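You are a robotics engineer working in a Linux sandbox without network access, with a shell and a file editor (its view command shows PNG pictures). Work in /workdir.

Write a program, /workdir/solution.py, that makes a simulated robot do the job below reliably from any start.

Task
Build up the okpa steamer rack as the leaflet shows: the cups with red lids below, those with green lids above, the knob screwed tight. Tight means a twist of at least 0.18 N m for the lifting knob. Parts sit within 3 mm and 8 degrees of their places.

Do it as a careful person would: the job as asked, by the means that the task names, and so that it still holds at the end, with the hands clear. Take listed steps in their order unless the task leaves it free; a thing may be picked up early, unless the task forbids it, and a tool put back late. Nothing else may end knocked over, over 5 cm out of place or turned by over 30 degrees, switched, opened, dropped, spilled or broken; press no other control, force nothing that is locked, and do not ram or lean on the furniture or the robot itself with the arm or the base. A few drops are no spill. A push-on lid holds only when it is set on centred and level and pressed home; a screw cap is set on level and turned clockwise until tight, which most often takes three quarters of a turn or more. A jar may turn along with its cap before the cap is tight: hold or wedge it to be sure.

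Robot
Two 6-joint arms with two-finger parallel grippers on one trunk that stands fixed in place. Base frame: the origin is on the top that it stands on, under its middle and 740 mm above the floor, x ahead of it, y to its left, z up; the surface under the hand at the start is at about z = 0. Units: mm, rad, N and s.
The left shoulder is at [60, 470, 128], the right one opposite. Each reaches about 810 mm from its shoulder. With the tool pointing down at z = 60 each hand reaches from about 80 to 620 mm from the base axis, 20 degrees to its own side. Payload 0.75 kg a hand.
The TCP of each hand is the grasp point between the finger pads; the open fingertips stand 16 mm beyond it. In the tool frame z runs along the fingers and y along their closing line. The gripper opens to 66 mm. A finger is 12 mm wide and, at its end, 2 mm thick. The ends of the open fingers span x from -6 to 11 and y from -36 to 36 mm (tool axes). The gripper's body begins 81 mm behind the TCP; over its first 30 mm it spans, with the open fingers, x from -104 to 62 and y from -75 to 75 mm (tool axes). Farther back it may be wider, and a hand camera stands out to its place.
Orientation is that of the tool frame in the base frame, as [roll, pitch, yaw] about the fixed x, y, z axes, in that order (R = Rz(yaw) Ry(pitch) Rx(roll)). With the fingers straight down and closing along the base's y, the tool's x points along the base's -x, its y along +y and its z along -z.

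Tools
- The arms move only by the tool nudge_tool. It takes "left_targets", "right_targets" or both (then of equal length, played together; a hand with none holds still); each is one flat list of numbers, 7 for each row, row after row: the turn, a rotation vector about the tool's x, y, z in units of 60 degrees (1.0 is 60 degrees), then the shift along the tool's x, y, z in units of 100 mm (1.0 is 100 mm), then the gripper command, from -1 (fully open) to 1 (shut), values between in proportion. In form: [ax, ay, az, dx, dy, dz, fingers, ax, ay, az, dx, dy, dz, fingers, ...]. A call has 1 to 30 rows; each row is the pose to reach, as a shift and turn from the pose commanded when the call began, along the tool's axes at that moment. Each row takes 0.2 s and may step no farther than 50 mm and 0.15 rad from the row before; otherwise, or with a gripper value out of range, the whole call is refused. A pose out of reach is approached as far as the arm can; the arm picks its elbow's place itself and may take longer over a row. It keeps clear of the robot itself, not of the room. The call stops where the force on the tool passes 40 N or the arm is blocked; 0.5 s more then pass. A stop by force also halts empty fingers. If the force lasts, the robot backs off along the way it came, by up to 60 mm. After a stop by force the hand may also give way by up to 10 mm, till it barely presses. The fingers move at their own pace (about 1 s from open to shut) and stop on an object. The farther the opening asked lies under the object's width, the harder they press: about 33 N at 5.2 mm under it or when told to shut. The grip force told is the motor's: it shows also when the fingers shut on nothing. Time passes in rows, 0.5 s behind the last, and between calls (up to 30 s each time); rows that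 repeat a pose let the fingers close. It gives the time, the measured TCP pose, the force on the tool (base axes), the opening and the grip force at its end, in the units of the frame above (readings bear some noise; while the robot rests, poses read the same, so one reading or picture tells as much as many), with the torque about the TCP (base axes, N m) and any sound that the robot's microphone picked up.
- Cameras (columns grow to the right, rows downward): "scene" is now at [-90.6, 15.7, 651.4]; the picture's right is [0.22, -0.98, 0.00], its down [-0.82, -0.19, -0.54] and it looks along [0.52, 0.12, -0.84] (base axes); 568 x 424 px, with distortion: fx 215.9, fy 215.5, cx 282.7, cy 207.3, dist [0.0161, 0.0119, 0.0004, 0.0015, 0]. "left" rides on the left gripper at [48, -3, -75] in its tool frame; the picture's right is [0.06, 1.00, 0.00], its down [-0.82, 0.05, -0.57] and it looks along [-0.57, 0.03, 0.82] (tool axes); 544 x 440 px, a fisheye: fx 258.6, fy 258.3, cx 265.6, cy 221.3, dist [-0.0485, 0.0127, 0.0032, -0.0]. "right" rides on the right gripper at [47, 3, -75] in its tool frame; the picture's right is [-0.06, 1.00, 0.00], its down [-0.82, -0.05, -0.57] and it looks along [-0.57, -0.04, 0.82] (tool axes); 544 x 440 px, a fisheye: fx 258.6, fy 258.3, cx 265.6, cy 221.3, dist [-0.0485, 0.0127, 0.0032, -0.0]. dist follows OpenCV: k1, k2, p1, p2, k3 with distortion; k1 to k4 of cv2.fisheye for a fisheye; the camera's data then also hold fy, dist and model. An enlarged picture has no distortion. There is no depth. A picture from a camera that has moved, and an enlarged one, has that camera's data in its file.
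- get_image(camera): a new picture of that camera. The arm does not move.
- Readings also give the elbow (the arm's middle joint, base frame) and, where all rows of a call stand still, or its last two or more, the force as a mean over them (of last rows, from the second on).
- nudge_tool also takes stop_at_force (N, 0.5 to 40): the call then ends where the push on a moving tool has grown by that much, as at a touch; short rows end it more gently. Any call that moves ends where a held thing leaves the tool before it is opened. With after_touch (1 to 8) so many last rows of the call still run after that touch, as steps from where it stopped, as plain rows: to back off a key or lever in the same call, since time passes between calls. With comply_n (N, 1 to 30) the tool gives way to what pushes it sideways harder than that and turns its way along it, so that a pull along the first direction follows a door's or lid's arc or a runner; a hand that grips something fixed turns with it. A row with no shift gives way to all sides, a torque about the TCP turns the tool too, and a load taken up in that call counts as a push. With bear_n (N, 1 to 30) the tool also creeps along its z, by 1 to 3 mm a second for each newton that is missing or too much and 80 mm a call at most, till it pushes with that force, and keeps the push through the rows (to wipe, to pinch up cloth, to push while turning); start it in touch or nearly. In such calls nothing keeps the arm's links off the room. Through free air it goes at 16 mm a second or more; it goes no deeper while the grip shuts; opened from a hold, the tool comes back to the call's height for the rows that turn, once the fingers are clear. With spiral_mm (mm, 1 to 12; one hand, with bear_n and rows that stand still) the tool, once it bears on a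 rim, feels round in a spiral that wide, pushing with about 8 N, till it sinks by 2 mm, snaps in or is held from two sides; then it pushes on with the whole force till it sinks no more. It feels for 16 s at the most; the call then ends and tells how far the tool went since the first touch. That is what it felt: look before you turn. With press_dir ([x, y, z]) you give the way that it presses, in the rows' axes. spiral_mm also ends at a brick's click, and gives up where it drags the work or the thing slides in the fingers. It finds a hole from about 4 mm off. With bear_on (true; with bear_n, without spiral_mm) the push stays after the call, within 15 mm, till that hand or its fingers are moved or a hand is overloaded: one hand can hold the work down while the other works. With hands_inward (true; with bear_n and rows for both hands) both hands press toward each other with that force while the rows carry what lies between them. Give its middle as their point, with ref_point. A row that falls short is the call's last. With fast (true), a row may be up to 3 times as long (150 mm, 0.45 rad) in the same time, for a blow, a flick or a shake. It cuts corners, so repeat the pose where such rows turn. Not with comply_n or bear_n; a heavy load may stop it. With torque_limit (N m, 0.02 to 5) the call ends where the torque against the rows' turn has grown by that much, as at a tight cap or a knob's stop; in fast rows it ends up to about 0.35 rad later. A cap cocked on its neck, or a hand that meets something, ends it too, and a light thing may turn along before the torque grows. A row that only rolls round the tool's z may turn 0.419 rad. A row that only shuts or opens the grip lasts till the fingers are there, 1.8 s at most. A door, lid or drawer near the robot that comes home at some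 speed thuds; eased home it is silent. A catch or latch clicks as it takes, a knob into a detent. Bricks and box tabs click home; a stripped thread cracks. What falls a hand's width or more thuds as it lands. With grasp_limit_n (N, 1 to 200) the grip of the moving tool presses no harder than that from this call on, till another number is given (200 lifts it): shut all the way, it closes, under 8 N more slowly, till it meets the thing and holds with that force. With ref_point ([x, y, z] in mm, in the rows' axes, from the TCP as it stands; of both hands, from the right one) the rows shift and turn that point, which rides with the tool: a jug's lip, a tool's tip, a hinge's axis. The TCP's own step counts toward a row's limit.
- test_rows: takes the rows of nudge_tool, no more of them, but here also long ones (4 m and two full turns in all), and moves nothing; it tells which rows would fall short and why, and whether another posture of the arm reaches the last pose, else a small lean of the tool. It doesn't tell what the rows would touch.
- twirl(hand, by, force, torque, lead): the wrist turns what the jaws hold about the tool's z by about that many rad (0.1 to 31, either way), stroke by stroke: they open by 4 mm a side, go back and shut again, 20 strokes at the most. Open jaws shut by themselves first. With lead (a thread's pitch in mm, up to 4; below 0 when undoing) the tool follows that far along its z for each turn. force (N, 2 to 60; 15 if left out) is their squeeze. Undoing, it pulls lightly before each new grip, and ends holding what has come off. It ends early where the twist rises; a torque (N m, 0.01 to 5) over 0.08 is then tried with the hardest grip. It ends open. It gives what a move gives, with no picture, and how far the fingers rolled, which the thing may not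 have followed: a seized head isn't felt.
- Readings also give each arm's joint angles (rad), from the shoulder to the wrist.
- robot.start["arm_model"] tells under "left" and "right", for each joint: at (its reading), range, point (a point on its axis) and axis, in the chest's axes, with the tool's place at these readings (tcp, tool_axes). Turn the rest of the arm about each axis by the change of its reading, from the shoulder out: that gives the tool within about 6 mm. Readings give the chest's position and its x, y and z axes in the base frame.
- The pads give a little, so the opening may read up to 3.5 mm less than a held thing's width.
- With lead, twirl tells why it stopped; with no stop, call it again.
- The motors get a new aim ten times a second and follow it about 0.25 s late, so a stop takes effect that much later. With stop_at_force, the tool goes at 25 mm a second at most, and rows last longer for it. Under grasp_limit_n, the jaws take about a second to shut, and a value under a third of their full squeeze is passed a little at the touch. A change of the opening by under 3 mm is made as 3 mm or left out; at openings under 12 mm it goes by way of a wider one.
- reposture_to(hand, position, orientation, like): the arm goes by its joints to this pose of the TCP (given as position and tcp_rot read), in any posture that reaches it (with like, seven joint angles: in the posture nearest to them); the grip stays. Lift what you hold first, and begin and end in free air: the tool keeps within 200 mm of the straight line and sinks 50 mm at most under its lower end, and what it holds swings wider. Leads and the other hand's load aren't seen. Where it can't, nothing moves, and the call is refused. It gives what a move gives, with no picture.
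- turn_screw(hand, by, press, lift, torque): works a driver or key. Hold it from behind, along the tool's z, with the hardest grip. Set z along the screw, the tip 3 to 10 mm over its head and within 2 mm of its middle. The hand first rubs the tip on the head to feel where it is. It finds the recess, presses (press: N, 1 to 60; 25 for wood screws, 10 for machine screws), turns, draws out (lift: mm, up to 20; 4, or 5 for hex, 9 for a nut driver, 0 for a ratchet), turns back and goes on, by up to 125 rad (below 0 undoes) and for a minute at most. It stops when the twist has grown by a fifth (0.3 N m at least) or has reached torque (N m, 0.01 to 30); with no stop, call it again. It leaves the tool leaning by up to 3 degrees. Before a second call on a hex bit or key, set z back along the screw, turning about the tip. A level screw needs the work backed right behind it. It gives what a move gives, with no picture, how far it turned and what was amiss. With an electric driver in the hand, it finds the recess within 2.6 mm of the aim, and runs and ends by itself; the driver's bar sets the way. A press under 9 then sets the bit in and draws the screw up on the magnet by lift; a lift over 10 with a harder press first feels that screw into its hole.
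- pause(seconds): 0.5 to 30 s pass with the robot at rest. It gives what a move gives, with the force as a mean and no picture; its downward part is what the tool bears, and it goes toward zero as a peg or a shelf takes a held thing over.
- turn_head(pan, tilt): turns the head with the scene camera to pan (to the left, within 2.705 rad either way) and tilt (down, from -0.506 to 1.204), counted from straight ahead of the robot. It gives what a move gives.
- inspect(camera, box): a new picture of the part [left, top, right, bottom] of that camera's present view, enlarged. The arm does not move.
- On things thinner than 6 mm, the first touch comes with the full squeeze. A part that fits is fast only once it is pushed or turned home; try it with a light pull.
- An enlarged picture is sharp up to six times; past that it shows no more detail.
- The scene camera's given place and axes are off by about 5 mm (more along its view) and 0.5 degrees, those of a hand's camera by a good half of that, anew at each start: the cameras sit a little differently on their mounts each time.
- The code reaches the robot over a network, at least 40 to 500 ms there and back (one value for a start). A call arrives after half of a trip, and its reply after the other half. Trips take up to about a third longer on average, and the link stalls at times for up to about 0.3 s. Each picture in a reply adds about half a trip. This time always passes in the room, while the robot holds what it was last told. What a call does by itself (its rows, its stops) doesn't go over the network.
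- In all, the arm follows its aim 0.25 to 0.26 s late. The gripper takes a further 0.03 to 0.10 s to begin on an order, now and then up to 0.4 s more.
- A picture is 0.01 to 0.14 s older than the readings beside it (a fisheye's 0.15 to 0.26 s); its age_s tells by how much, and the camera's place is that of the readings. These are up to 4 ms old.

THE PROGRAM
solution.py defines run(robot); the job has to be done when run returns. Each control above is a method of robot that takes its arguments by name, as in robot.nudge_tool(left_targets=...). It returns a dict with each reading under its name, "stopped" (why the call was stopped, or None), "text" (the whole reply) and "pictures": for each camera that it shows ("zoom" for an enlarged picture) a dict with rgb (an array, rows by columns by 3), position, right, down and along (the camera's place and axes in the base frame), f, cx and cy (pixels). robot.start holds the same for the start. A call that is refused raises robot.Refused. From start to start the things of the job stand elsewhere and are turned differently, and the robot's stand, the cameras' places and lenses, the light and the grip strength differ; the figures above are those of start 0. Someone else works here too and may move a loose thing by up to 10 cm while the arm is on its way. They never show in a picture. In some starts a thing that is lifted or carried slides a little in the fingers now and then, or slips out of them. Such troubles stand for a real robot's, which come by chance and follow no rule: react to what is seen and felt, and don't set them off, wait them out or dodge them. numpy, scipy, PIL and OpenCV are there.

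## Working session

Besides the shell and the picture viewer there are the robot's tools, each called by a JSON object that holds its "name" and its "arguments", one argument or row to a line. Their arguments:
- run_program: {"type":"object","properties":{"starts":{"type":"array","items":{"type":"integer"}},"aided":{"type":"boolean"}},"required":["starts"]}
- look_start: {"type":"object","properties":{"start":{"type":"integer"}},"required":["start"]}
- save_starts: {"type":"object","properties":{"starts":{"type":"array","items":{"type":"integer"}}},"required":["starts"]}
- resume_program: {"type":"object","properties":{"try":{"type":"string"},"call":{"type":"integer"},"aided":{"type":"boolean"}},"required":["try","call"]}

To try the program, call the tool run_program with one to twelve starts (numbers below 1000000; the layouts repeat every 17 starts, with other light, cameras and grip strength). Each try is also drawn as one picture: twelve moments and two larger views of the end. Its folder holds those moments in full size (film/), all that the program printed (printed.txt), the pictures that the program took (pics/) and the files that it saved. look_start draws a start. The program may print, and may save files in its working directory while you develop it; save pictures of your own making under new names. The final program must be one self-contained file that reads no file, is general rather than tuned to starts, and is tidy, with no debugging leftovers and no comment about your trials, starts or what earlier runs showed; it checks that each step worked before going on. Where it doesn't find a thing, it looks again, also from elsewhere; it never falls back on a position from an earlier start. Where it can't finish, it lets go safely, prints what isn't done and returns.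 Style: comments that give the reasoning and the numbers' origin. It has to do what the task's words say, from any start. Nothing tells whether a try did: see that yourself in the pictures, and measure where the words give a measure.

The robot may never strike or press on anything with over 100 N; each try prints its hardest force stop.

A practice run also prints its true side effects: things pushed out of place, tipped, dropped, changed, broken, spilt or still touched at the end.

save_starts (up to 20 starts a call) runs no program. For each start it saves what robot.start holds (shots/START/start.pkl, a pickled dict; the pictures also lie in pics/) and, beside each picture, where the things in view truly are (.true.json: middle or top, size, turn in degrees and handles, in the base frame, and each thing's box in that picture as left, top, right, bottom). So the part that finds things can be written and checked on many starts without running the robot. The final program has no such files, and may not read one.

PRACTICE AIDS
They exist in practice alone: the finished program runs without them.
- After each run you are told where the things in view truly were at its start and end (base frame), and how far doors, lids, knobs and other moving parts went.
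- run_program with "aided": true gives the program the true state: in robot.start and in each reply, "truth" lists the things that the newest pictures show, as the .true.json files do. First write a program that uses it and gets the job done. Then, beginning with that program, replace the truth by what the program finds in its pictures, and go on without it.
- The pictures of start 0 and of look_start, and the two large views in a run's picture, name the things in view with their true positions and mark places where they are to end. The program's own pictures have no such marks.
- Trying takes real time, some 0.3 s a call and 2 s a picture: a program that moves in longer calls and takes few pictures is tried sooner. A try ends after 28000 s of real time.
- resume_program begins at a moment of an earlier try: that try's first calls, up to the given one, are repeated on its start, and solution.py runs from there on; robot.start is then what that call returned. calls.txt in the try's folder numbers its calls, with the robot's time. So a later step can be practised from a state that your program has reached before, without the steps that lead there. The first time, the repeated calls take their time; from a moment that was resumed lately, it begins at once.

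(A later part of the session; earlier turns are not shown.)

{"name": "run_program", "arguments": {
  "starts": [100,101,102,103,104,105,106,107,108,109]
}}

```text
start 100: the program ran to its end; ended at 741 s after 581 calls; force stops 0; side effects: none; picture: runs/025_start100/film.png
truly, at the start (base frame, mm): steamer stand middle [307.0, 40.0, 80.0], turned 86.0 degrees; steamer tier middle [448.0, 381.0, 24.0], turned 175.0 degrees; red okpa cup middle [101.0, 221.0, 26.0], turned 45.0 degrees; red okpa cup middle [238.0, -245.0, 35.0], turned 128.0 degrees; red okpa cup middle [268.0, 343.0, 35.0], turned -140.0 degrees; red okpa cup middle [475.0, 61.0, 26.0], turned -18.0 degrees; steamer tier middle [485.0, -301.0, 24.0], turned -65.0 degrees; green okpa cup middle [264.0, -350.0, 35.0], turned 124.0 degrees; green okpa cup middle [158.0, 351.0, 26.0], turned -103.0 degrees; green okpa cup middle [242.0, -157.0, 35.0], turned 168.0 degrees; green okpa cup middle [404.0, 163.0, 25.0], turned 180.0 degrees; spacer sleeve middle [472.0, 138.0, 20.0], turned 141.0 degrees; lifting knob middle [488.0, -38.0, 14.0], turned -126.0 degrees; right cup board middle [361.0, -235.0, 5.0], turned -92.0 degrees; steamer leaflet middle [640.0, 50.0, 133.0], turned -90.0 degrees; left cup board middle [360.0, 350.0, 5.0], turned -90.0 degrees
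truly, at the end (base frame, mm): steamer stand middle [307.0, 39.0, 80.0], turned 85.0 degrees; steamer tier middle [307.0, 40.0, 130.0], turned 84.0 degrees; red okpa cup middle [269.0, 85.0, 44.0], turned 70.0 degrees; red okpa cup middle [345.0, -5.0, 44.0], turned 108.0 degrees; red okpa cup middle [261.0, 3.0, 44.0], turned -164.0 degrees; steamer tier middle [307.0, 39.0, 60.0], turned -5.0 degrees; green okpa cup middle [346.0, -6.0, 114.0], turned 77.0 degrees; green okpa cup middle [270.0, 86.0, 114.0], turned 142.0 degrees; green okpa cup middle [263.0, 2.0, 114.0], turned 180.0 degrees; green okpa cup middle [352.0, 76.0, 114.0], turned -11.0 degrees; lifting knob middle [307.0, 39.0, 159.0], turned -128.0 degrees; left cup board middle [360.0, 350.0, 5.0], turned -90.0 degrees; yellow t-shirt middle [300.0, 644.0, 35.0], its own corners (two of the hem, then the upper outer ends) [[295.0, 563.0, 2.0], [277.0, 639.0, 1.0], [398.0, 660.0, 1.0], [227.0, 583.0, 3.0]], the middle of its top edge [353.0, 736.0, 2.0], 17% lying open; right cup board middle [361.0, -235.0, 5.0], turned -92.0 degrees
The rack is built and its knob is tight.

start 101: the program ran to its end; ended at 823 s after 585 calls; force stops 0; side effects: none; picture: runs/025_start101/film.png
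truly, at the start (base frame, mm): steamer stand middle [325.0, 7.0, 80.0], turned -91.0 degrees; steamer tier middle [424.0, 384.0, 24.0], turned -89.0 degrees; red okpa cup middle [53.0, 252.0, 26.0], turned -119.0 degrees; red okpa cup middle [241.0, -267.0, 35.0], turned 131.0 degrees; red okpa cup middle [139.0, 303.0, 26.0], turned -3.0 degrees; red okpa cup middle [478.0, 33.0, 26.0], turned 95.0 degrees; steamer tier middle [445.0, -346.0, 24.0], turned 161.0 degrees; green okpa cup middle [206.0, -361.0, 35.0], turned -124.0 degrees; green okpa cup middle [236.0, 214.0, 35.0], turned 153.0 degrees; green okpa cup middle [114.0, -113.0, 26.0], turned -82.0 degrees; green okpa cup middle [398.0, 183.0, 30.0], turned -105.0 degrees; spacer sleeve middle [370.0, 258.0, 29.0], turned 133.0 degrees; lifting knob middle [494.0, -44.0, 14.0], turned -124.0 degrees; steamer leaflet middle [640.0, 50.0, 133.0], turned -90.0 degrees; right cup board middle [363.0, -251.0, 5.0], turned -89.0 degrees; left cup board middle [366.0, 344.0, 5.0], turned -89.0 degrees
truly, at the end (base frame, mm): steamer stand middle [326.0, 6.0, 80.0], turned -92.0 degrees; steamer tier middle [326.0, 6.0, 60.0], turned 178.0 degrees; red okpa cup middle [286.0, 49.0, 44.0], turned -111.0 degrees; red okpa cup middle [282.0, -35.0, 44.0], turned 153.0 degrees; red okpa cup middle [366.0, -37.0, 44.0], turned 3.0 degrees; steamer tier middle [326.0, 6.0, 130.0], turned 179.0 degrees; green okpa cup middle [366.0, -35.0, 114.0], turned -165.0 degrees; green okpa cup middle [285.0, 49.0, 114.0], turned 145.0 degrees; green okpa cup middle [284.0, -34.0, 114.0], turned -101.0 degrees; green okpa cup middle [367.0, 48.0, 114.0], turned -106.0 degrees; lifting knob middle [326.0, 6.0, 159.0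], turned -121.0 degrees; yellow t-shirt middle [300.0, 644.0, 35.0], its own corners (two of the hem, then the upper outer ends) [[295.0, 563.0, 2.0], [277.0, 639.0, 1.0], [398.0, 661.0, 1.0], [227.0, 583.0, 3.0]], the middle of its top edge [352.0, 736.0, 2.0], 17% lying open; left cup board middle [366.0, 344.0, 5.0], turned -89.0 degrees; right cup board middle [363.0, -251.0, 5.0], turned -89.0 degrees
The rack is built and its knob is tight.

start 102: the program ran to its end; ended at 933 s after 610 calls; force stops 0; side effects: steam knob is still touched; picture: runs/025_start102/film.png
truly, at the start (base frame, mm): steamer stand middle [339.0, 150.0, 80.0], turned 90.0 degrees; steamer tier middle [407.0, 474.0, 24.0], turned 85.0 degrees; red okpa cup middle [113.0, 291.0, 26.0], turned -158.0 degrees; red okpa cup middle [261.0, -224.0, 35.0], turned 100.0 degrees; red okpa cup middle [233.0, 519.0, 35.0], turned -72.0 degrees; red okpa cup middle [328.0, -68.0, 35.0], turned 79.0 degrees; steamer tier middle [425.0, -278.0, 24.0], turned -102.0 degrees; green okpa cup middle [238.0, -303.0, 35.0], turned 90.0 degrees; green okpa cup middle [204.0, 430.0, 35.0], turned 5.0 degrees; green okpa cup middle [111.0, -66.0, 26.0], turned 134.0 degrees; green okpa cup middle [472.0, 312.0, 35.0], turned 75.0 degrees; spacer sleeve middle [473.0, 154.0, 20.0], turned 31.0 degrees; lifting knob middle [484.0, 76.0, 14.0], turned 10.0 degrees; right cup board middle [360.0, -200.0, 5.0], turned -90.0 degrees; steamer leaflet middle [640.0, 100.0, 133.0], turned -90.0 degrees; left cup board middle [360.0, 400.0, 5.0], turned -90.0 degrees
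truly, at the end (base frame, mm): steamer stand middle [340.0, 149.0, 80.0], turned 90.0 degrees; steamer tier middle [340.0, 149.0, 60.0], turned -1.0 degrees; red okpa cup middle [299.0, 191.0, 44.0], turned 163.0 degrees; red okpa cup middle [380.0, 106.0, 44.0], turned 19.0 degrees; red okpa cup middle [298.0, 107.0, 44.0], turned 130.0 degrees; steamer tier middle [340.0, 149.0, 130.0], turned 1.0 degrees; green okpa cup middle [299.0, 107.0, 114.0], turned 40.0 degrees; green okpa cup middle [298.0, 191.0, 114.0], turned -20.0 degrees; green okpa cup middle [382.0, 109.0, 114.0], turned 169.0 degrees; green okpa cup middle [382.0, 191.0, 114.0], turned 48.0 degrees; lifting knob middle [320.0, -469.0, 249.0], turned -73.0 degrees; left cup board middle [360.0, 400.0, 5.0], turned -90.0 degrees; yellow t-shirt middle [300.0, 694.0, 35.0], its own corners (two of the hem, then the upper outer ends) [[295.0, 613.0, 2.0], [277.0, 689.0, 1.0], [398.0, 711.0, 1.0], [227.0, 633.0, 3.0]], the middle of its top edge [352.0, 786.0, 2.0], 17% lying open; right cup board middle [360.0, -200.0, 5.0], turned -90.0 degrees
Looking again: the knob is the other way up.
Looking again: there is no place to set the knob down.
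Looking again: there is no place to set the knob down.
Looking again: there is no place to set the knob down.
Looking again: there is no place to set the knob down.
Looking again: there is no place to set the knob down.
Looking again: there is no place to set the knob down.
Looking again: there is no place to set the knob down.
Looking again: there is no place to set the knob down.
The right hand could not be cleared: there is no place to set the knob down.
Not done: knob, tightening the knob.

start 103: the program ran to its end; ended at 729 s after 548 calls; force stops 0; side effects: none; picture: runs/025_start103/film.png
truly, at the start (base frame, mm): steamer stand middle [336.0, 68.0, 80.0], turned -82.0 degrees; steamer tier middle [414.0, 421.0, 24.0], turned 89.0 degrees; red okpa cup middle [86.0, 333.0, 26.0], turned -81.0 degrees; red okpa cup middle [248.0, -199.0, 35.0], turned 171.0 degrees; red okpa cup middle [115.0, 219.0, 26.0], turned 32.0 degrees; red okpa cup middle [488.0, -35.0, 26.0], turned -78.0 degrees; steamer tier middle [414.0, -372.0, 24.0], turned -175.0 degrees; green okpa cup middle [251.0, -337.0, 35.0], turned 130.0 degrees; green okpa cup middle [271.0, 356.0, 35.0], turned -178.0 degrees; green okpa cup middle [234.0, -110.0, 35.0], turned 27.0 degrees; green okpa cup middle [397.0, 226.0, 35.0], turned 85.0 degrees; spacer sleeve middle [475.0, 269.0, 29.0], turned -175.0 degrees; lifting knob middle [387.0, -162.0, 23.0], turned -96.0 degrees; yellow t-shirt middle [300.0, 644.0, 35.0], its own corners (two of the hem, then the upper outer ends) [[295.0, 563.0, 2.0], [277.0, 639.0, 1.0], [398.0, 661.0, 1.0], [227.0, 583.0, 3.0]], the middle of its top edge [352.0, 736.0, 2.0], 17% lying open; right cup board middle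 [354.0, -251.0, 5.0], turned -90.0 degrees; left cup board middle [360.0, 350.0, 5.0], turned -90.0 degrees
truly, at the end (base frame, mm): steamer stand middle [336.0, 68.0, 80.0], turned -82.0 degrees; steamer tier middle [337.0, 68.0, 60.0], turned 8.0 degrees; red okpa cup middle [302.0, 22.0, 44.0], turned 155.0 degrees; red okpa cup middle [290.0, 105.0, 44.0], turned 57.0 degrees; red okpa cup middle [383.0, 33.0, 44.0], turned -51.0 degrees; steamer tier middle [337.0, 68.0, 130.0], turned -173.0 degrees; green okpa cup middle [383.0, 31.0, 114.0], turned 106.0 degrees; green okpa cup middle [373.0, 115.0, 114.0], turned 153.0 degrees; green okpa cup middle [300.0, 21.0, 114.0], turned -15.0 degrees; green okpa cup middle [291.0, 104.0, 114.0], turned 50.0 degrees; lifting knob middle [336.0, 68.0, 159.0], turned -133.0 degrees; yellow t-shirt middle [300.0, 644.0, 35.0], its own corners (two of the hem, then the upper outer ends) [[295.0, 563.0, 2.0], [277.0, 639.0, 1.0], [398.0, 661.0, 1.0], [227.0, 583.0, 3.0]], the middle of its top edge [352.0, 736.0, 2.0], 17% lying open; left cup board middle [360.0, 350.0, 5.0], turned -90.0 degrees; right cup board middle [354.0, -251.0, 5.0], turned -90.0 degrees
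The rack is built and its knob is tight.

start 104: the program ran to its end; ended at 679 s after 584 calls; force stops 0; side effects: none; picture: runs/025_start104/film.png
truly, at the start (base frame, mm): steamer stand middle [293.0, 74.0, 80.0], turned 3.0 degrees; steamer tier middle [466.0, 395.0, 24.0], turned -84.0 degrees; red okpa cup middle [250.0, 460.0, 35.0], turned 62.0 degrees; red okpa cup middle [228.0, -261.0, 35.0], turned 130.0 degrees; red okpa cup middle [162.0, 233.0, 26.0], turned 119.0 degrees; red okpa cup middle [481.0, 48.0, 26.0], turned -66.0 degrees; steamer tier middle [432.0, -328.0, 24.0], turned 26.0 degrees; green okpa cup middle [227.0, -349.0, 35.0], turned 90.0 degrees; green okpa cup middle [118.0, 328.0, 26.0], turned -85.0 degrees; green okpa cup middle [205.0, -130.0, 35.0], turned 128.0 degrees; green okpa cup middle [501.0, -56.0, 26.0], turned -90.0 degrees; spacer sleeve middle [468.0, 153.0, 20.0], turned 5.0 degrees; lifting knob middle [423.0, -86.0, 14.0], turned -46.0 degrees; yellow t-shirt middle [300.0, 644.0, 35.0], its own corners (two of the hem, then the upper outer ends) [[295.0, 563.0, 2.0], [277.0, 639.0, 1.0], [398.0, 660.0, 1.0], [227.0, 583.0, 3.0]], the middle of its top edge [353.0, 736.0, 2.0], 17% lying open; right cup board middle [350.0, -247.0, 5.0], turned -90.0 degrees; left cup board middle [351.0, 341.0, 5.0], turned -88.0 degrees
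truly, at the end (base frame, mm): steamer stand middle [293.0, 76.0, 80.0], turned 3.0 degrees; steamer tier middle [293.0, 75.0, 60.0], turned -176.0 degrees; red okpa cup middle [337.0, 38.0, 44.0], turned 7.0 degrees; red okpa cup middle [255.0, 31.0, 44.0], turned 171.0 degrees; red okpa cup middle [249.0, 115.0, 44.0], turned 130.0 degrees; red okpa cup middle [332.0, 121.0, 44.0], turned -104.0 degrees; steamer tier middle [293.0, 75.0, 130.0], turned 95.0 degrees; green okpa cup middle [330.0, 120.0, 114.0], turned -158.0 degrees; green okpa cup middle [247.0, 114.0, 114.0], turned -79.0 degrees; green okpa cup middle [337.0, 38.0, 114.0], turned 72.0 degrees; green okpa cup middle [254.0, 30.0, 114.0], turned -66.0 degrees; lifting knob middle [451.0, 4.0, 14.0], turned -20.0 degrees; yellow t-shirt middle [300.0, 644.0, 35.0], its own corners (two of the hem, then the upper outer ends) [[295.0, 563.0, 2.0], [277.0, 639.0, 1.0], [398.0, 660.0, 1.0], [227.0, 583.0, 3.0]], the middle of its top edge [353.0, 736.0, 2.0], 17% lying open; left cup board middle [351.0, 341.0, 5.0], turned -88.0 degrees; right cup board middle [350.0, -247.0, 5.0], turned -90.0 degrees
Looking again: the right arm stopped short: stopped in row 8 (right hand): the held thing left the tool; the commanded pose is now the measured one.
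Looking again: no grip takes the knob anywhere.
Looking again: no grip takes the knob anywhere.
Looking again: no grip takes the knob anywhere.
Looking again: no grip takes the knob anywhere.
Looking again: no grip takes the knob anywhere.
Looking again: no grip takes the knob anywhere.
Looking again: no grip takes the knob anywhere.
Looking again: no grip takes the knob anywhere.
Not done: knob, tightening the knob.

start 105: the program ran to its end; ended at 1104 s after 679 calls; force stops 0; side effects: none; picture: runs/025_start105/film.png
truly, at the start (base frame, mm): steamer stand middle [311.0, 136.0, 80.0], turned 25.0 degrees; steamer tier middle [418.0, 490.0, 24.0], turned -90.0 degrees; red okpa cup middle [211.0, 587.0, 35.0], turned 1.0 degrees; red okpa cup middle [259.0, -102.0, 35.0], turned -155.0 degrees; red okpa cup middle [101.0, 317.0, 26.0], turned -3.0 degrees; red okpa cup middle [489.0, 88.0, 26.0], turned 173.0 degrees; steamer tier middle [443.0, -281.0, 24.0], turned 174.0 degrees; green okpa cup middle [133.0, -242.0, 26.0], turned 129.0 degrees; green okpa cup middle [213.0, 450.0, 35.0], turned 58.0 degrees; green okpa cup middle [103.0, -23.0, 26.0], turned 113.0 degrees; green okpa cup middle [373.0, 270.0, 25.0], turned -179.0 degrees; spacer sleeve middle [426.0, 279.0, 13.0], turned 0.0 degrees; lifting knob middle [393.0, -60.0, 23.0], turned 149.0 degrees; right cup board middle [360.0, -150.0, 5.0], turned -90.0 degrees; steamer leaflet middle [639.0, 170.0, 133.0], turned -89.0 degrees; left cup board middle [360.0, 450.0, 5.0], turned -90.0 degrees
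truly, at the end (base frame, mm): steamer stand middle [312.0, 135.0, 80.0], turned 25.0 degrees; steamer tier middle [312.0, 135.0, 60.0], turned -157.0 degrees; red okpa cup middle [258.0, 158.0, 44.0], turned -115.0 degrees; red okpa cup middle [367.0, 112.0, 44.0], turned 161.0 degrees; red okpa cup middle [289.0, 80.0, 44.0], turned -169.0 degrees; steamer tier middle [312.0, 135.0, 130.0], turned -65.0 degrees; green okpa cup middle [367.0, 115.0, 114.0], turned 45.0 degrees; green okpa cup middle [292.0, 81.0, 114.0], turned -5.0 degrees; green okpa cup middle [256.0, 156.0, 114.0], turned 139.0 degrees; green okpa cup middle [332.0, 191.0, 114.0], turned 139.0 degrees; lifting knob middle [312.0, 135.0, 159.0], turned 172.0 degrees; left cup board middle [360.0, 450.0, 5.0], turned -90.0 degrees; yellow t-shirt middle [300.0, 744.0, 35.0], its own corners (two of the hem, then the upper outer ends) [[295.0, 663.0, 2.0], [277.0, 739.0, 1.0], [398.0, 761.0, 1.0], [227.0, 683.0, 3.0]], the middle of its top edge [352.0, 836.0, 2.0], 17% lying open; right cup board middle [360.0, -150.0, 5.0], turned -90.0 degrees
Looking again: the red cup is no longer where it was.
The rack is built and its knob is tight.

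start 106: the program ran to its end; ended at 828 s after 616 calls; force stops 0; side effects: none; picture: runs/025_start106/film.png
truly, at the start (base frame, mm): steamer stand middle [330.0, 50.0, 80.0], turned -90.0 degrees; steamer tier middle [418.0, 390.0, 24.0], turned -90.0 degrees; red okpa cup middle [32.0, 301.0, 26.0], turned -176.0 degrees; red okpa cup middle [270.0, -268.0, 35.0], turned 149.0 degrees; red okpa cup middle [130.0, 233.0, 26.0], turned 121.0 degrees; red okpa cup middle [483.0, 55.0, 26.0], turned -9.0 degrees; steamer tier middle [479.0, -290.0, 24.0], turned -5.0 degrees; green okpa cup middle [238.0, -353.0, 35.0], turned 90.0 degrees; green okpa cup middle [265.0, 377.0, 35.0], turned 63.0 degrees; green okpa cup middle [152.0, -110.0, 25.0], turned -99.0 degrees; green okpa cup middle [330.0, 190.0, 30.0], turned 33.0 degrees; spacer sleeve middle [489.0, 143.0, 20.0], turned -111.0 degrees; lifting knob middle [507.0, -134.0, 23.0], turned 110.0 degrees; right cup board middle [360.0, -250.0, 5.0], turned -90.0 degrees; steamer leaflet middle [640.0, 50.0, 133.0], turned -90.0 degrees; left cup board middle [360.0, 350.0, 5.0], turned -90.0 degrees
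truly, at the end (base frame, mm): steamer stand middle [331.0, 49.0, 80.0], turned -90.0 degrees; steamer tier middle [331.0, 49.0, 60.0], turned -180.0 degrees; red okpa cup middle [372.0, 91.0, 44.0], turned -22.0 degrees; red okpa cup middle [374.0, 7.0, 44.0], turned 112.0 degrees; red okpa cup middle [288.0, 91.0, 44.0], turned 141.0 degrees; red okpa cup middle [289.0, 7.0, 44.0], turned -9.0 degrees; steamer tier middle [331.0, 49.0, 130.0], turned 90.0 degrees; green okpa cup middle [289.0, 8.0, 114.0], turned 62.0 degrees; green okpa cup middle [290.0, 90.0, 114.0], turned 28.0 degrees; green okpa cup middle [372.0, 7.0, 114.0], turned 171.0 degrees; green okpa cup middle [372.0, 90.0, 114.0], turned 35.0 degrees; lifting knob middle [331.0, 49.0, 159.0], turned 125.0 degrees; yellow t-shirt middle [300.0, 644.0, 35.0], its own corners (two of the hem, then the upper outer ends) [[295.0, 563.0, 2.0], [277.0, 639.0, 1.0], [398.0, 661.0, 1.0], [227.0, 583.0, 3.0]], the middle of its top edge [352.0, 736.0, 2.0], 17% lying open; left cup board middle [360.0, 350.0, 5.0], turned -90.0 degrees; right cup board middle [360.0, -250.0, 5.0], turned -90.0 degrees
Looking again: the red cup is no longer where it was.
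The rack is built and its knob is tight.

start 107: the program ran to its end; ended at 911 s after 568 calls; force stops 0; side effects: none; picture: runs/025_start107/film.png
truly, at the start (base frame, mm): steamer stand middle [323.0, 23.0, 80.0], turned -105.0 degrees; steamer tier middle [434.0, 389.0, 24.0], turned 167.0 degrees; red okpa cup middle [259.0, 260.0, 35.0], turned 30.0 degrees; red okpa cup middle [238.0, -265.0, 35.0], turned 130.0 degrees; red okpa cup middle [256.0, 375.0, 35.0], turned 171.0 degrees; red okpa cup middle [493.0, -44.0, 26.0], turned -97.0 degrees; steamer tier middle [467.0, -346.0, 24.0], turned -25.0 degrees; green okpa cup middle [211.0, -366.0, 35.0], turned 149.0 degrees; green okpa cup middle [103.0, 263.0, 26.0], turned 91.0 degrees; green okpa cup middle [238.0, -177.0, 35.0], turned 170.0 degrees; green okpa cup middle [359.0, 167.0, 25.0], turned 3.0 degrees; spacer sleeve middle [491.0, 50.0, 20.0], turned 0.0 degrees; lifting knob middle [461.0, -153.0, 23.0], turned -94.0 degrees; right cup board middle [360.0, -250.0, 5.0], turned -90.0 degrees; steamer leaflet middle [640.0, 50.0, 133.0], turned -90.0 degrees; left cup board middle [360.0, 350.0, 5.0], turned -90.0 degrees
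truly, at the end (base frame, mm): steamer stand middle [322.0, 23.0, 80.0], turned -106.0 degrees; steamer tier middle [322.0, 23.0, 60.0], turned 74.0 degrees; red okpa cup middle [293.0, 75.0, 44.0], turned 23.0 degrees; red okpa cup middle [270.0, -6.0, 44.0], turned -180.0 degrees; red okpa cup middle [374.0, 53.0, 44.0], turned -180.0 degrees; red okpa cup middle [351.0, -29.0, 44.0], turned -49.0 degrees; steamer tier middle [322.0, 23.0, 130.0], turned 74.0 degrees; green okpa cup middle [351.0, -28.0, 114.0], turned 114.0 degrees; green okpa cup middle [293.0, 75.0, 114.0], turned 106.0 degrees; green okpa cup middle [271.0, -4.0, 114.0], turned 176.0 degrees; green okpa cup middle [373.0, 53.0, 114.0], turned 158.0 degrees; lifting knob middle [322.0, 23.0, 159.0], turned -100.0 degrees; yellow t-shirt middle [300.0, 644.0, 35.0], its own corners (two of the hem, then the upper outer ends) [[295.0, 563.0, 2.0], [277.0, 639.0, 1.0], [398.0, 661.0, 1.0], [227.0, 583.0, 3.0]], the middle of its top edge [352.0, 736.0, 2.0], 17% lying open; left cup board middle [360.0, 350.0, 5.0], turned -90.0 degrees; right cup board middle [360.0, -250.0, 5.0], turned -90.0 degrees
The rack is built and its knob is tight.

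start 108: the program ran to its end; ended at 664 s after 549 calls; force stops 0; side effects: none; picture: runs/025_start108/film.png
truly, at the start (base frame, mm): steamer stand middle [268.0, 22.0, 80.0], turned 4.0 degrees; steamer tier middle [461.0, 390.0, 24.0], turned 92.0 degrees; red okpa cup middle [249.0, 438.0, 35.0], turned -176.0 degrees; red okpa cup middle [238.0, -265.0, 35.0], turned 130.0 degrees; red okpa cup middle [205.0, 220.0, 35.0], turned -25.0 degrees; red okpa cup middle [352.0, -146.0, 35.0], turned 21.0 degrees; steamer tier middle [469.0, -350.0, 24.0], turned 126.0 degrees; green okpa cup middle [238.0, -353.0, 35.0], turned 90.0 degrees; green okpa cup middle [85.0, 284.0, 26.0], turned 80.0 degrees; green okpa cup middle [92.0, -111.0, 26.0], turned -44.0 degrees; green okpa cup middle [322.0, 240.0, 35.0], turned -146.0 degrees; spacer sleeve middle [469.0, 148.0, 20.0], turned -48.0 degrees; lifting knob middle [481.0, -13.0, 14.0], turned 110.0 degrees; left cup board middle [350.0, 346.0, 5.0], turned -86.0 degrees; yellow t-shirt middle [300.0, 644.0, 35.0], its own corners (two of the hem, then the upper outer ends) [[295.0, 563.0, 2.0], [277.0, 639.0, 1.0], [398.0, 661.0, 1.0], [227.0, 583.0, 3.0]], the middle of its top edge [352.0, 736.0, 2.0], 17% lying open; right cup board middle [360.0, -250.0, 5.0], turned -90.0 degrees
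truly, at the end (base frame, mm): steamer stand middle [269.0, 21.0, 80.0], turned 4.0 degrees; steamer tier middle [269.0, 21.0, 130.0], turned 2.0 degrees; red okpa cup middle [315.0, -18.0, 44.0], turned 95.0 degrees; red okpa cup middle [226.0, 60.0, 44.0], turned -35.0 degrees; red okpa cup middle [231.0, -24.0, 44.0], turned 49.0 degrees; steamer tier middle [270.0, 21.0, 60.0], turned -176.0 degrees; green okpa cup middle [312.0, -19.0, 114.0], turned 62.0 degrees; green okpa cup middle [310.0, 64.0, 114.0], turned 45.0 degrees; green okpa cup middle [229.0, -22.0, 114.0], turned -65.0 degrees; green okpa cup middle [227.0, 62.0, 114.0], turned 179.0 degrees; lifting knob middle [269.0, 21.0, 159.0], turned 103.0 degrees; left cup board middle [350.0, 346.0, 5.0], turned -86.0 degrees; yellow t-shirt middle [300.0, 644.0, 35.0], its own corners (two of the hem, then the upper outer ends) [[295.0, 563.0, 2.0], [277.0, 639.0, 1.0], [398.0, 661.0, 1.0], [227.0, 583.0, 3.0]], the middle of its top edge [352.0, 736.0, 2.0], 17% lying open; right cup board middle [360.0, -250.0, 5.0], turned -90.0 degrees
The rack is built and its knob is tight.

start 109: the program ran to its end; ended at 839 s after 584 calls; force stops 0; side effects: none; picture: runs/025_start109/film.png
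truly, at the start (base frame, mm): steamer stand middle [346.0, -25.0, 80.0], turned 157.0 degrees; steamer tier middle [454.0, 297.0, 24.0], turned 2.0 degrees; red okpa cup middle [23.0, 119.0, 26.0], turned 49.0 degrees; red okpa cup middle [260.0, -372.0, 35.0], turned 11.0 degrees; red okpa cup middle [235.0, 216.0, 35.0], turned -68.0 degrees; red okpa cup middle [323.0, -168.0, 25.0], turned 172.0 degrees; steamer tier middle [496.0, -401.0, 24.0], turned -101.0 degrees; green okpa cup middle [267.0, -460.0, 35.0], turned 58.0 degrees; green okpa cup middle [79.0, 289.0, 26.0], turned 94.0 degrees; green okpa cup middle [136.0, -237.0, 26.0], turned 48.0 degrees; green okpa cup middle [324.0, 147.0, 35.0], turned -150.0 degrees; spacer sleeve middle [498.0, 72.0, 20.0], turned -76.0 degrees; lifting knob middle [409.0, -225.0, 23.0], turned -126.0 degrees; yellow t-shirt middle [300.0, 544.0, 35.0], its own corners (two of the hem, then the upper outer ends) [[295.0, 463.0, 2.0], [277.0, 539.0, 1.0], [398.0, 561.0, 1.0], [227.0, 483.0, 3.0]], the middle of its top edge [352.0, 636.0, 2.0], 17% lying open; left cup board middle [360.0, 250.0, 5.0], turned -90.0 degrees; right cup board middle [360.0, -350.0, 5.0], turned -90.0 degrees
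truly, at the end (base frame, mm): steamer stand middle [347.0, -23.0, 80.0], turned 157.0 degrees; steamer tier middle [347.0, -23.0, 60.0], turned -22.0 degrees; red okpa cup middle [402.0, 0.0, 44.0], turned 121.0 degrees; red okpa cup middle [293.0, -47.0, 44.0], turned 86.0 degrees; red okpa cup middle [324.0, 32.0, 44.0], turned -72.0 degrees; red okpa cup middle [370.0, -78.0, 44.0], turned 175.0 degrees; steamer tier middle [347.0, -23.0, 130.0], turned -23.0 degrees; green okpa cup middle [370.0, -78.0, 114.0], turned 46.0 degrees; green okpa cup middle [403.0, -1.0, 114.0], turned -174.0 degrees; green okpa cup middle [293.0, -45.0, 114.0], turned 105.0 degrees; green okpa cup middle [326.0, 30.0, 114.0], turned -153.0 degrees; lifting knob middle [347.0, -23.0, 159.0], turned -151.0 degrees; yellow t-shirt middle [300.0, 544.0, 35.0], its own corners (two of the hem, then the upper outer ends) [[295.0, 463.0, 2.0], [277.0, 539.0, 1.0], [398.0, 561.0, 1.0], [227.0, 483.0, 3.0]], the middle of its top edge [352.0, 636.0, 2.0], 17% lying open; right cup board middle [360.0, -350.0, 5.0], turned -90.0 degrees; left cup board middle [360.0, 250.0, 5.0], turned -90.0 degrees
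The rack is built and its knob is tight.
```

```bash
cd /workdir && ls runs/025_start102 runs/025_start104 && ls runs/025_start102/pics | wc -l && tail -n 130 runs/025_start102/calls.txt | cut -c1-170 | head -70
```

```text
runs/025_start102:
calls.txt
film
film.png
pics
printed.txt
solution.py

runs/025_start104:
calls.txt
film
film.png
pics
printed.txt
solution.py
676
481 765.3 s nudge_tool
482 766.9 s nudge_tool
483 768.6 s nudge_tool
484 771.1 s nudge_tool
485 771.5 s get_image
486 772.2 s inspect
487 773.0 s inspect
488 777.6 s nudge_tool
489 778.1 s get_image
490 778.7 s inspect
491 782.3 s nudge_tool
492 782.7 s get_image
493 783.3 s inspect
494 787.5 s nudge_tool
495 787.9 s get_image
496 788.6 s inspect
497 792.1 s nudge_tool
498 793.7 s nudge_tool
499 795.3 s nudge_tool
500 795.7 s get_image
501 796.3 s inspect
502 800.1 s nudge_tool
503 802.9 s nudge_tool
504 803.3 s get_image
505 804.0 s inspect
506 808.0 s inspect
507 812.1 s nudge_tool
508 812.5 s get_image
509 813.1 s inspect
510 815.9 s nudge_tool
511 816.3 s get_image
512 816.9 s inspect
513 819.1 s nudge_tool
514 820.7 s nudge_tool
515 823.5 s nudge_tool
516 823.9 s get_image
517 824.5 s inspect
518 825.3 s inspect
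519 829.0 s nudge_tool
520 829.4 s get_image
521 830.1 s inspect
522 834.3 s pause
523 839.7 s nudge_tool
524 841.6 s pause
525 842.1 s inspect
526 842.8 s inspect
527 843.4 s inspect
528 844.1 s inspect
529 844.8 s inspect
530 845.5 s inspect
531 846.1 s inspect
532 846.8 s inspect
533 847.9 s inspect
534 851.9 s pause
535 853.9 s pause
536 854.3 s inspect
537 855.0 s inspect
538 855.6 s inspect
539 856.3 s inspect
540 856.9 s inspect
541 857.5 s inspect
542 858.2 s inspect
543 858.9 s inspect
544 860.0 s inspect
545 864.1 s pause
546 866.0 s pause
547 866.5 s inspect
548 867.1 s inspect
549 867.8 s inspect
550 868.4 s inspect
```

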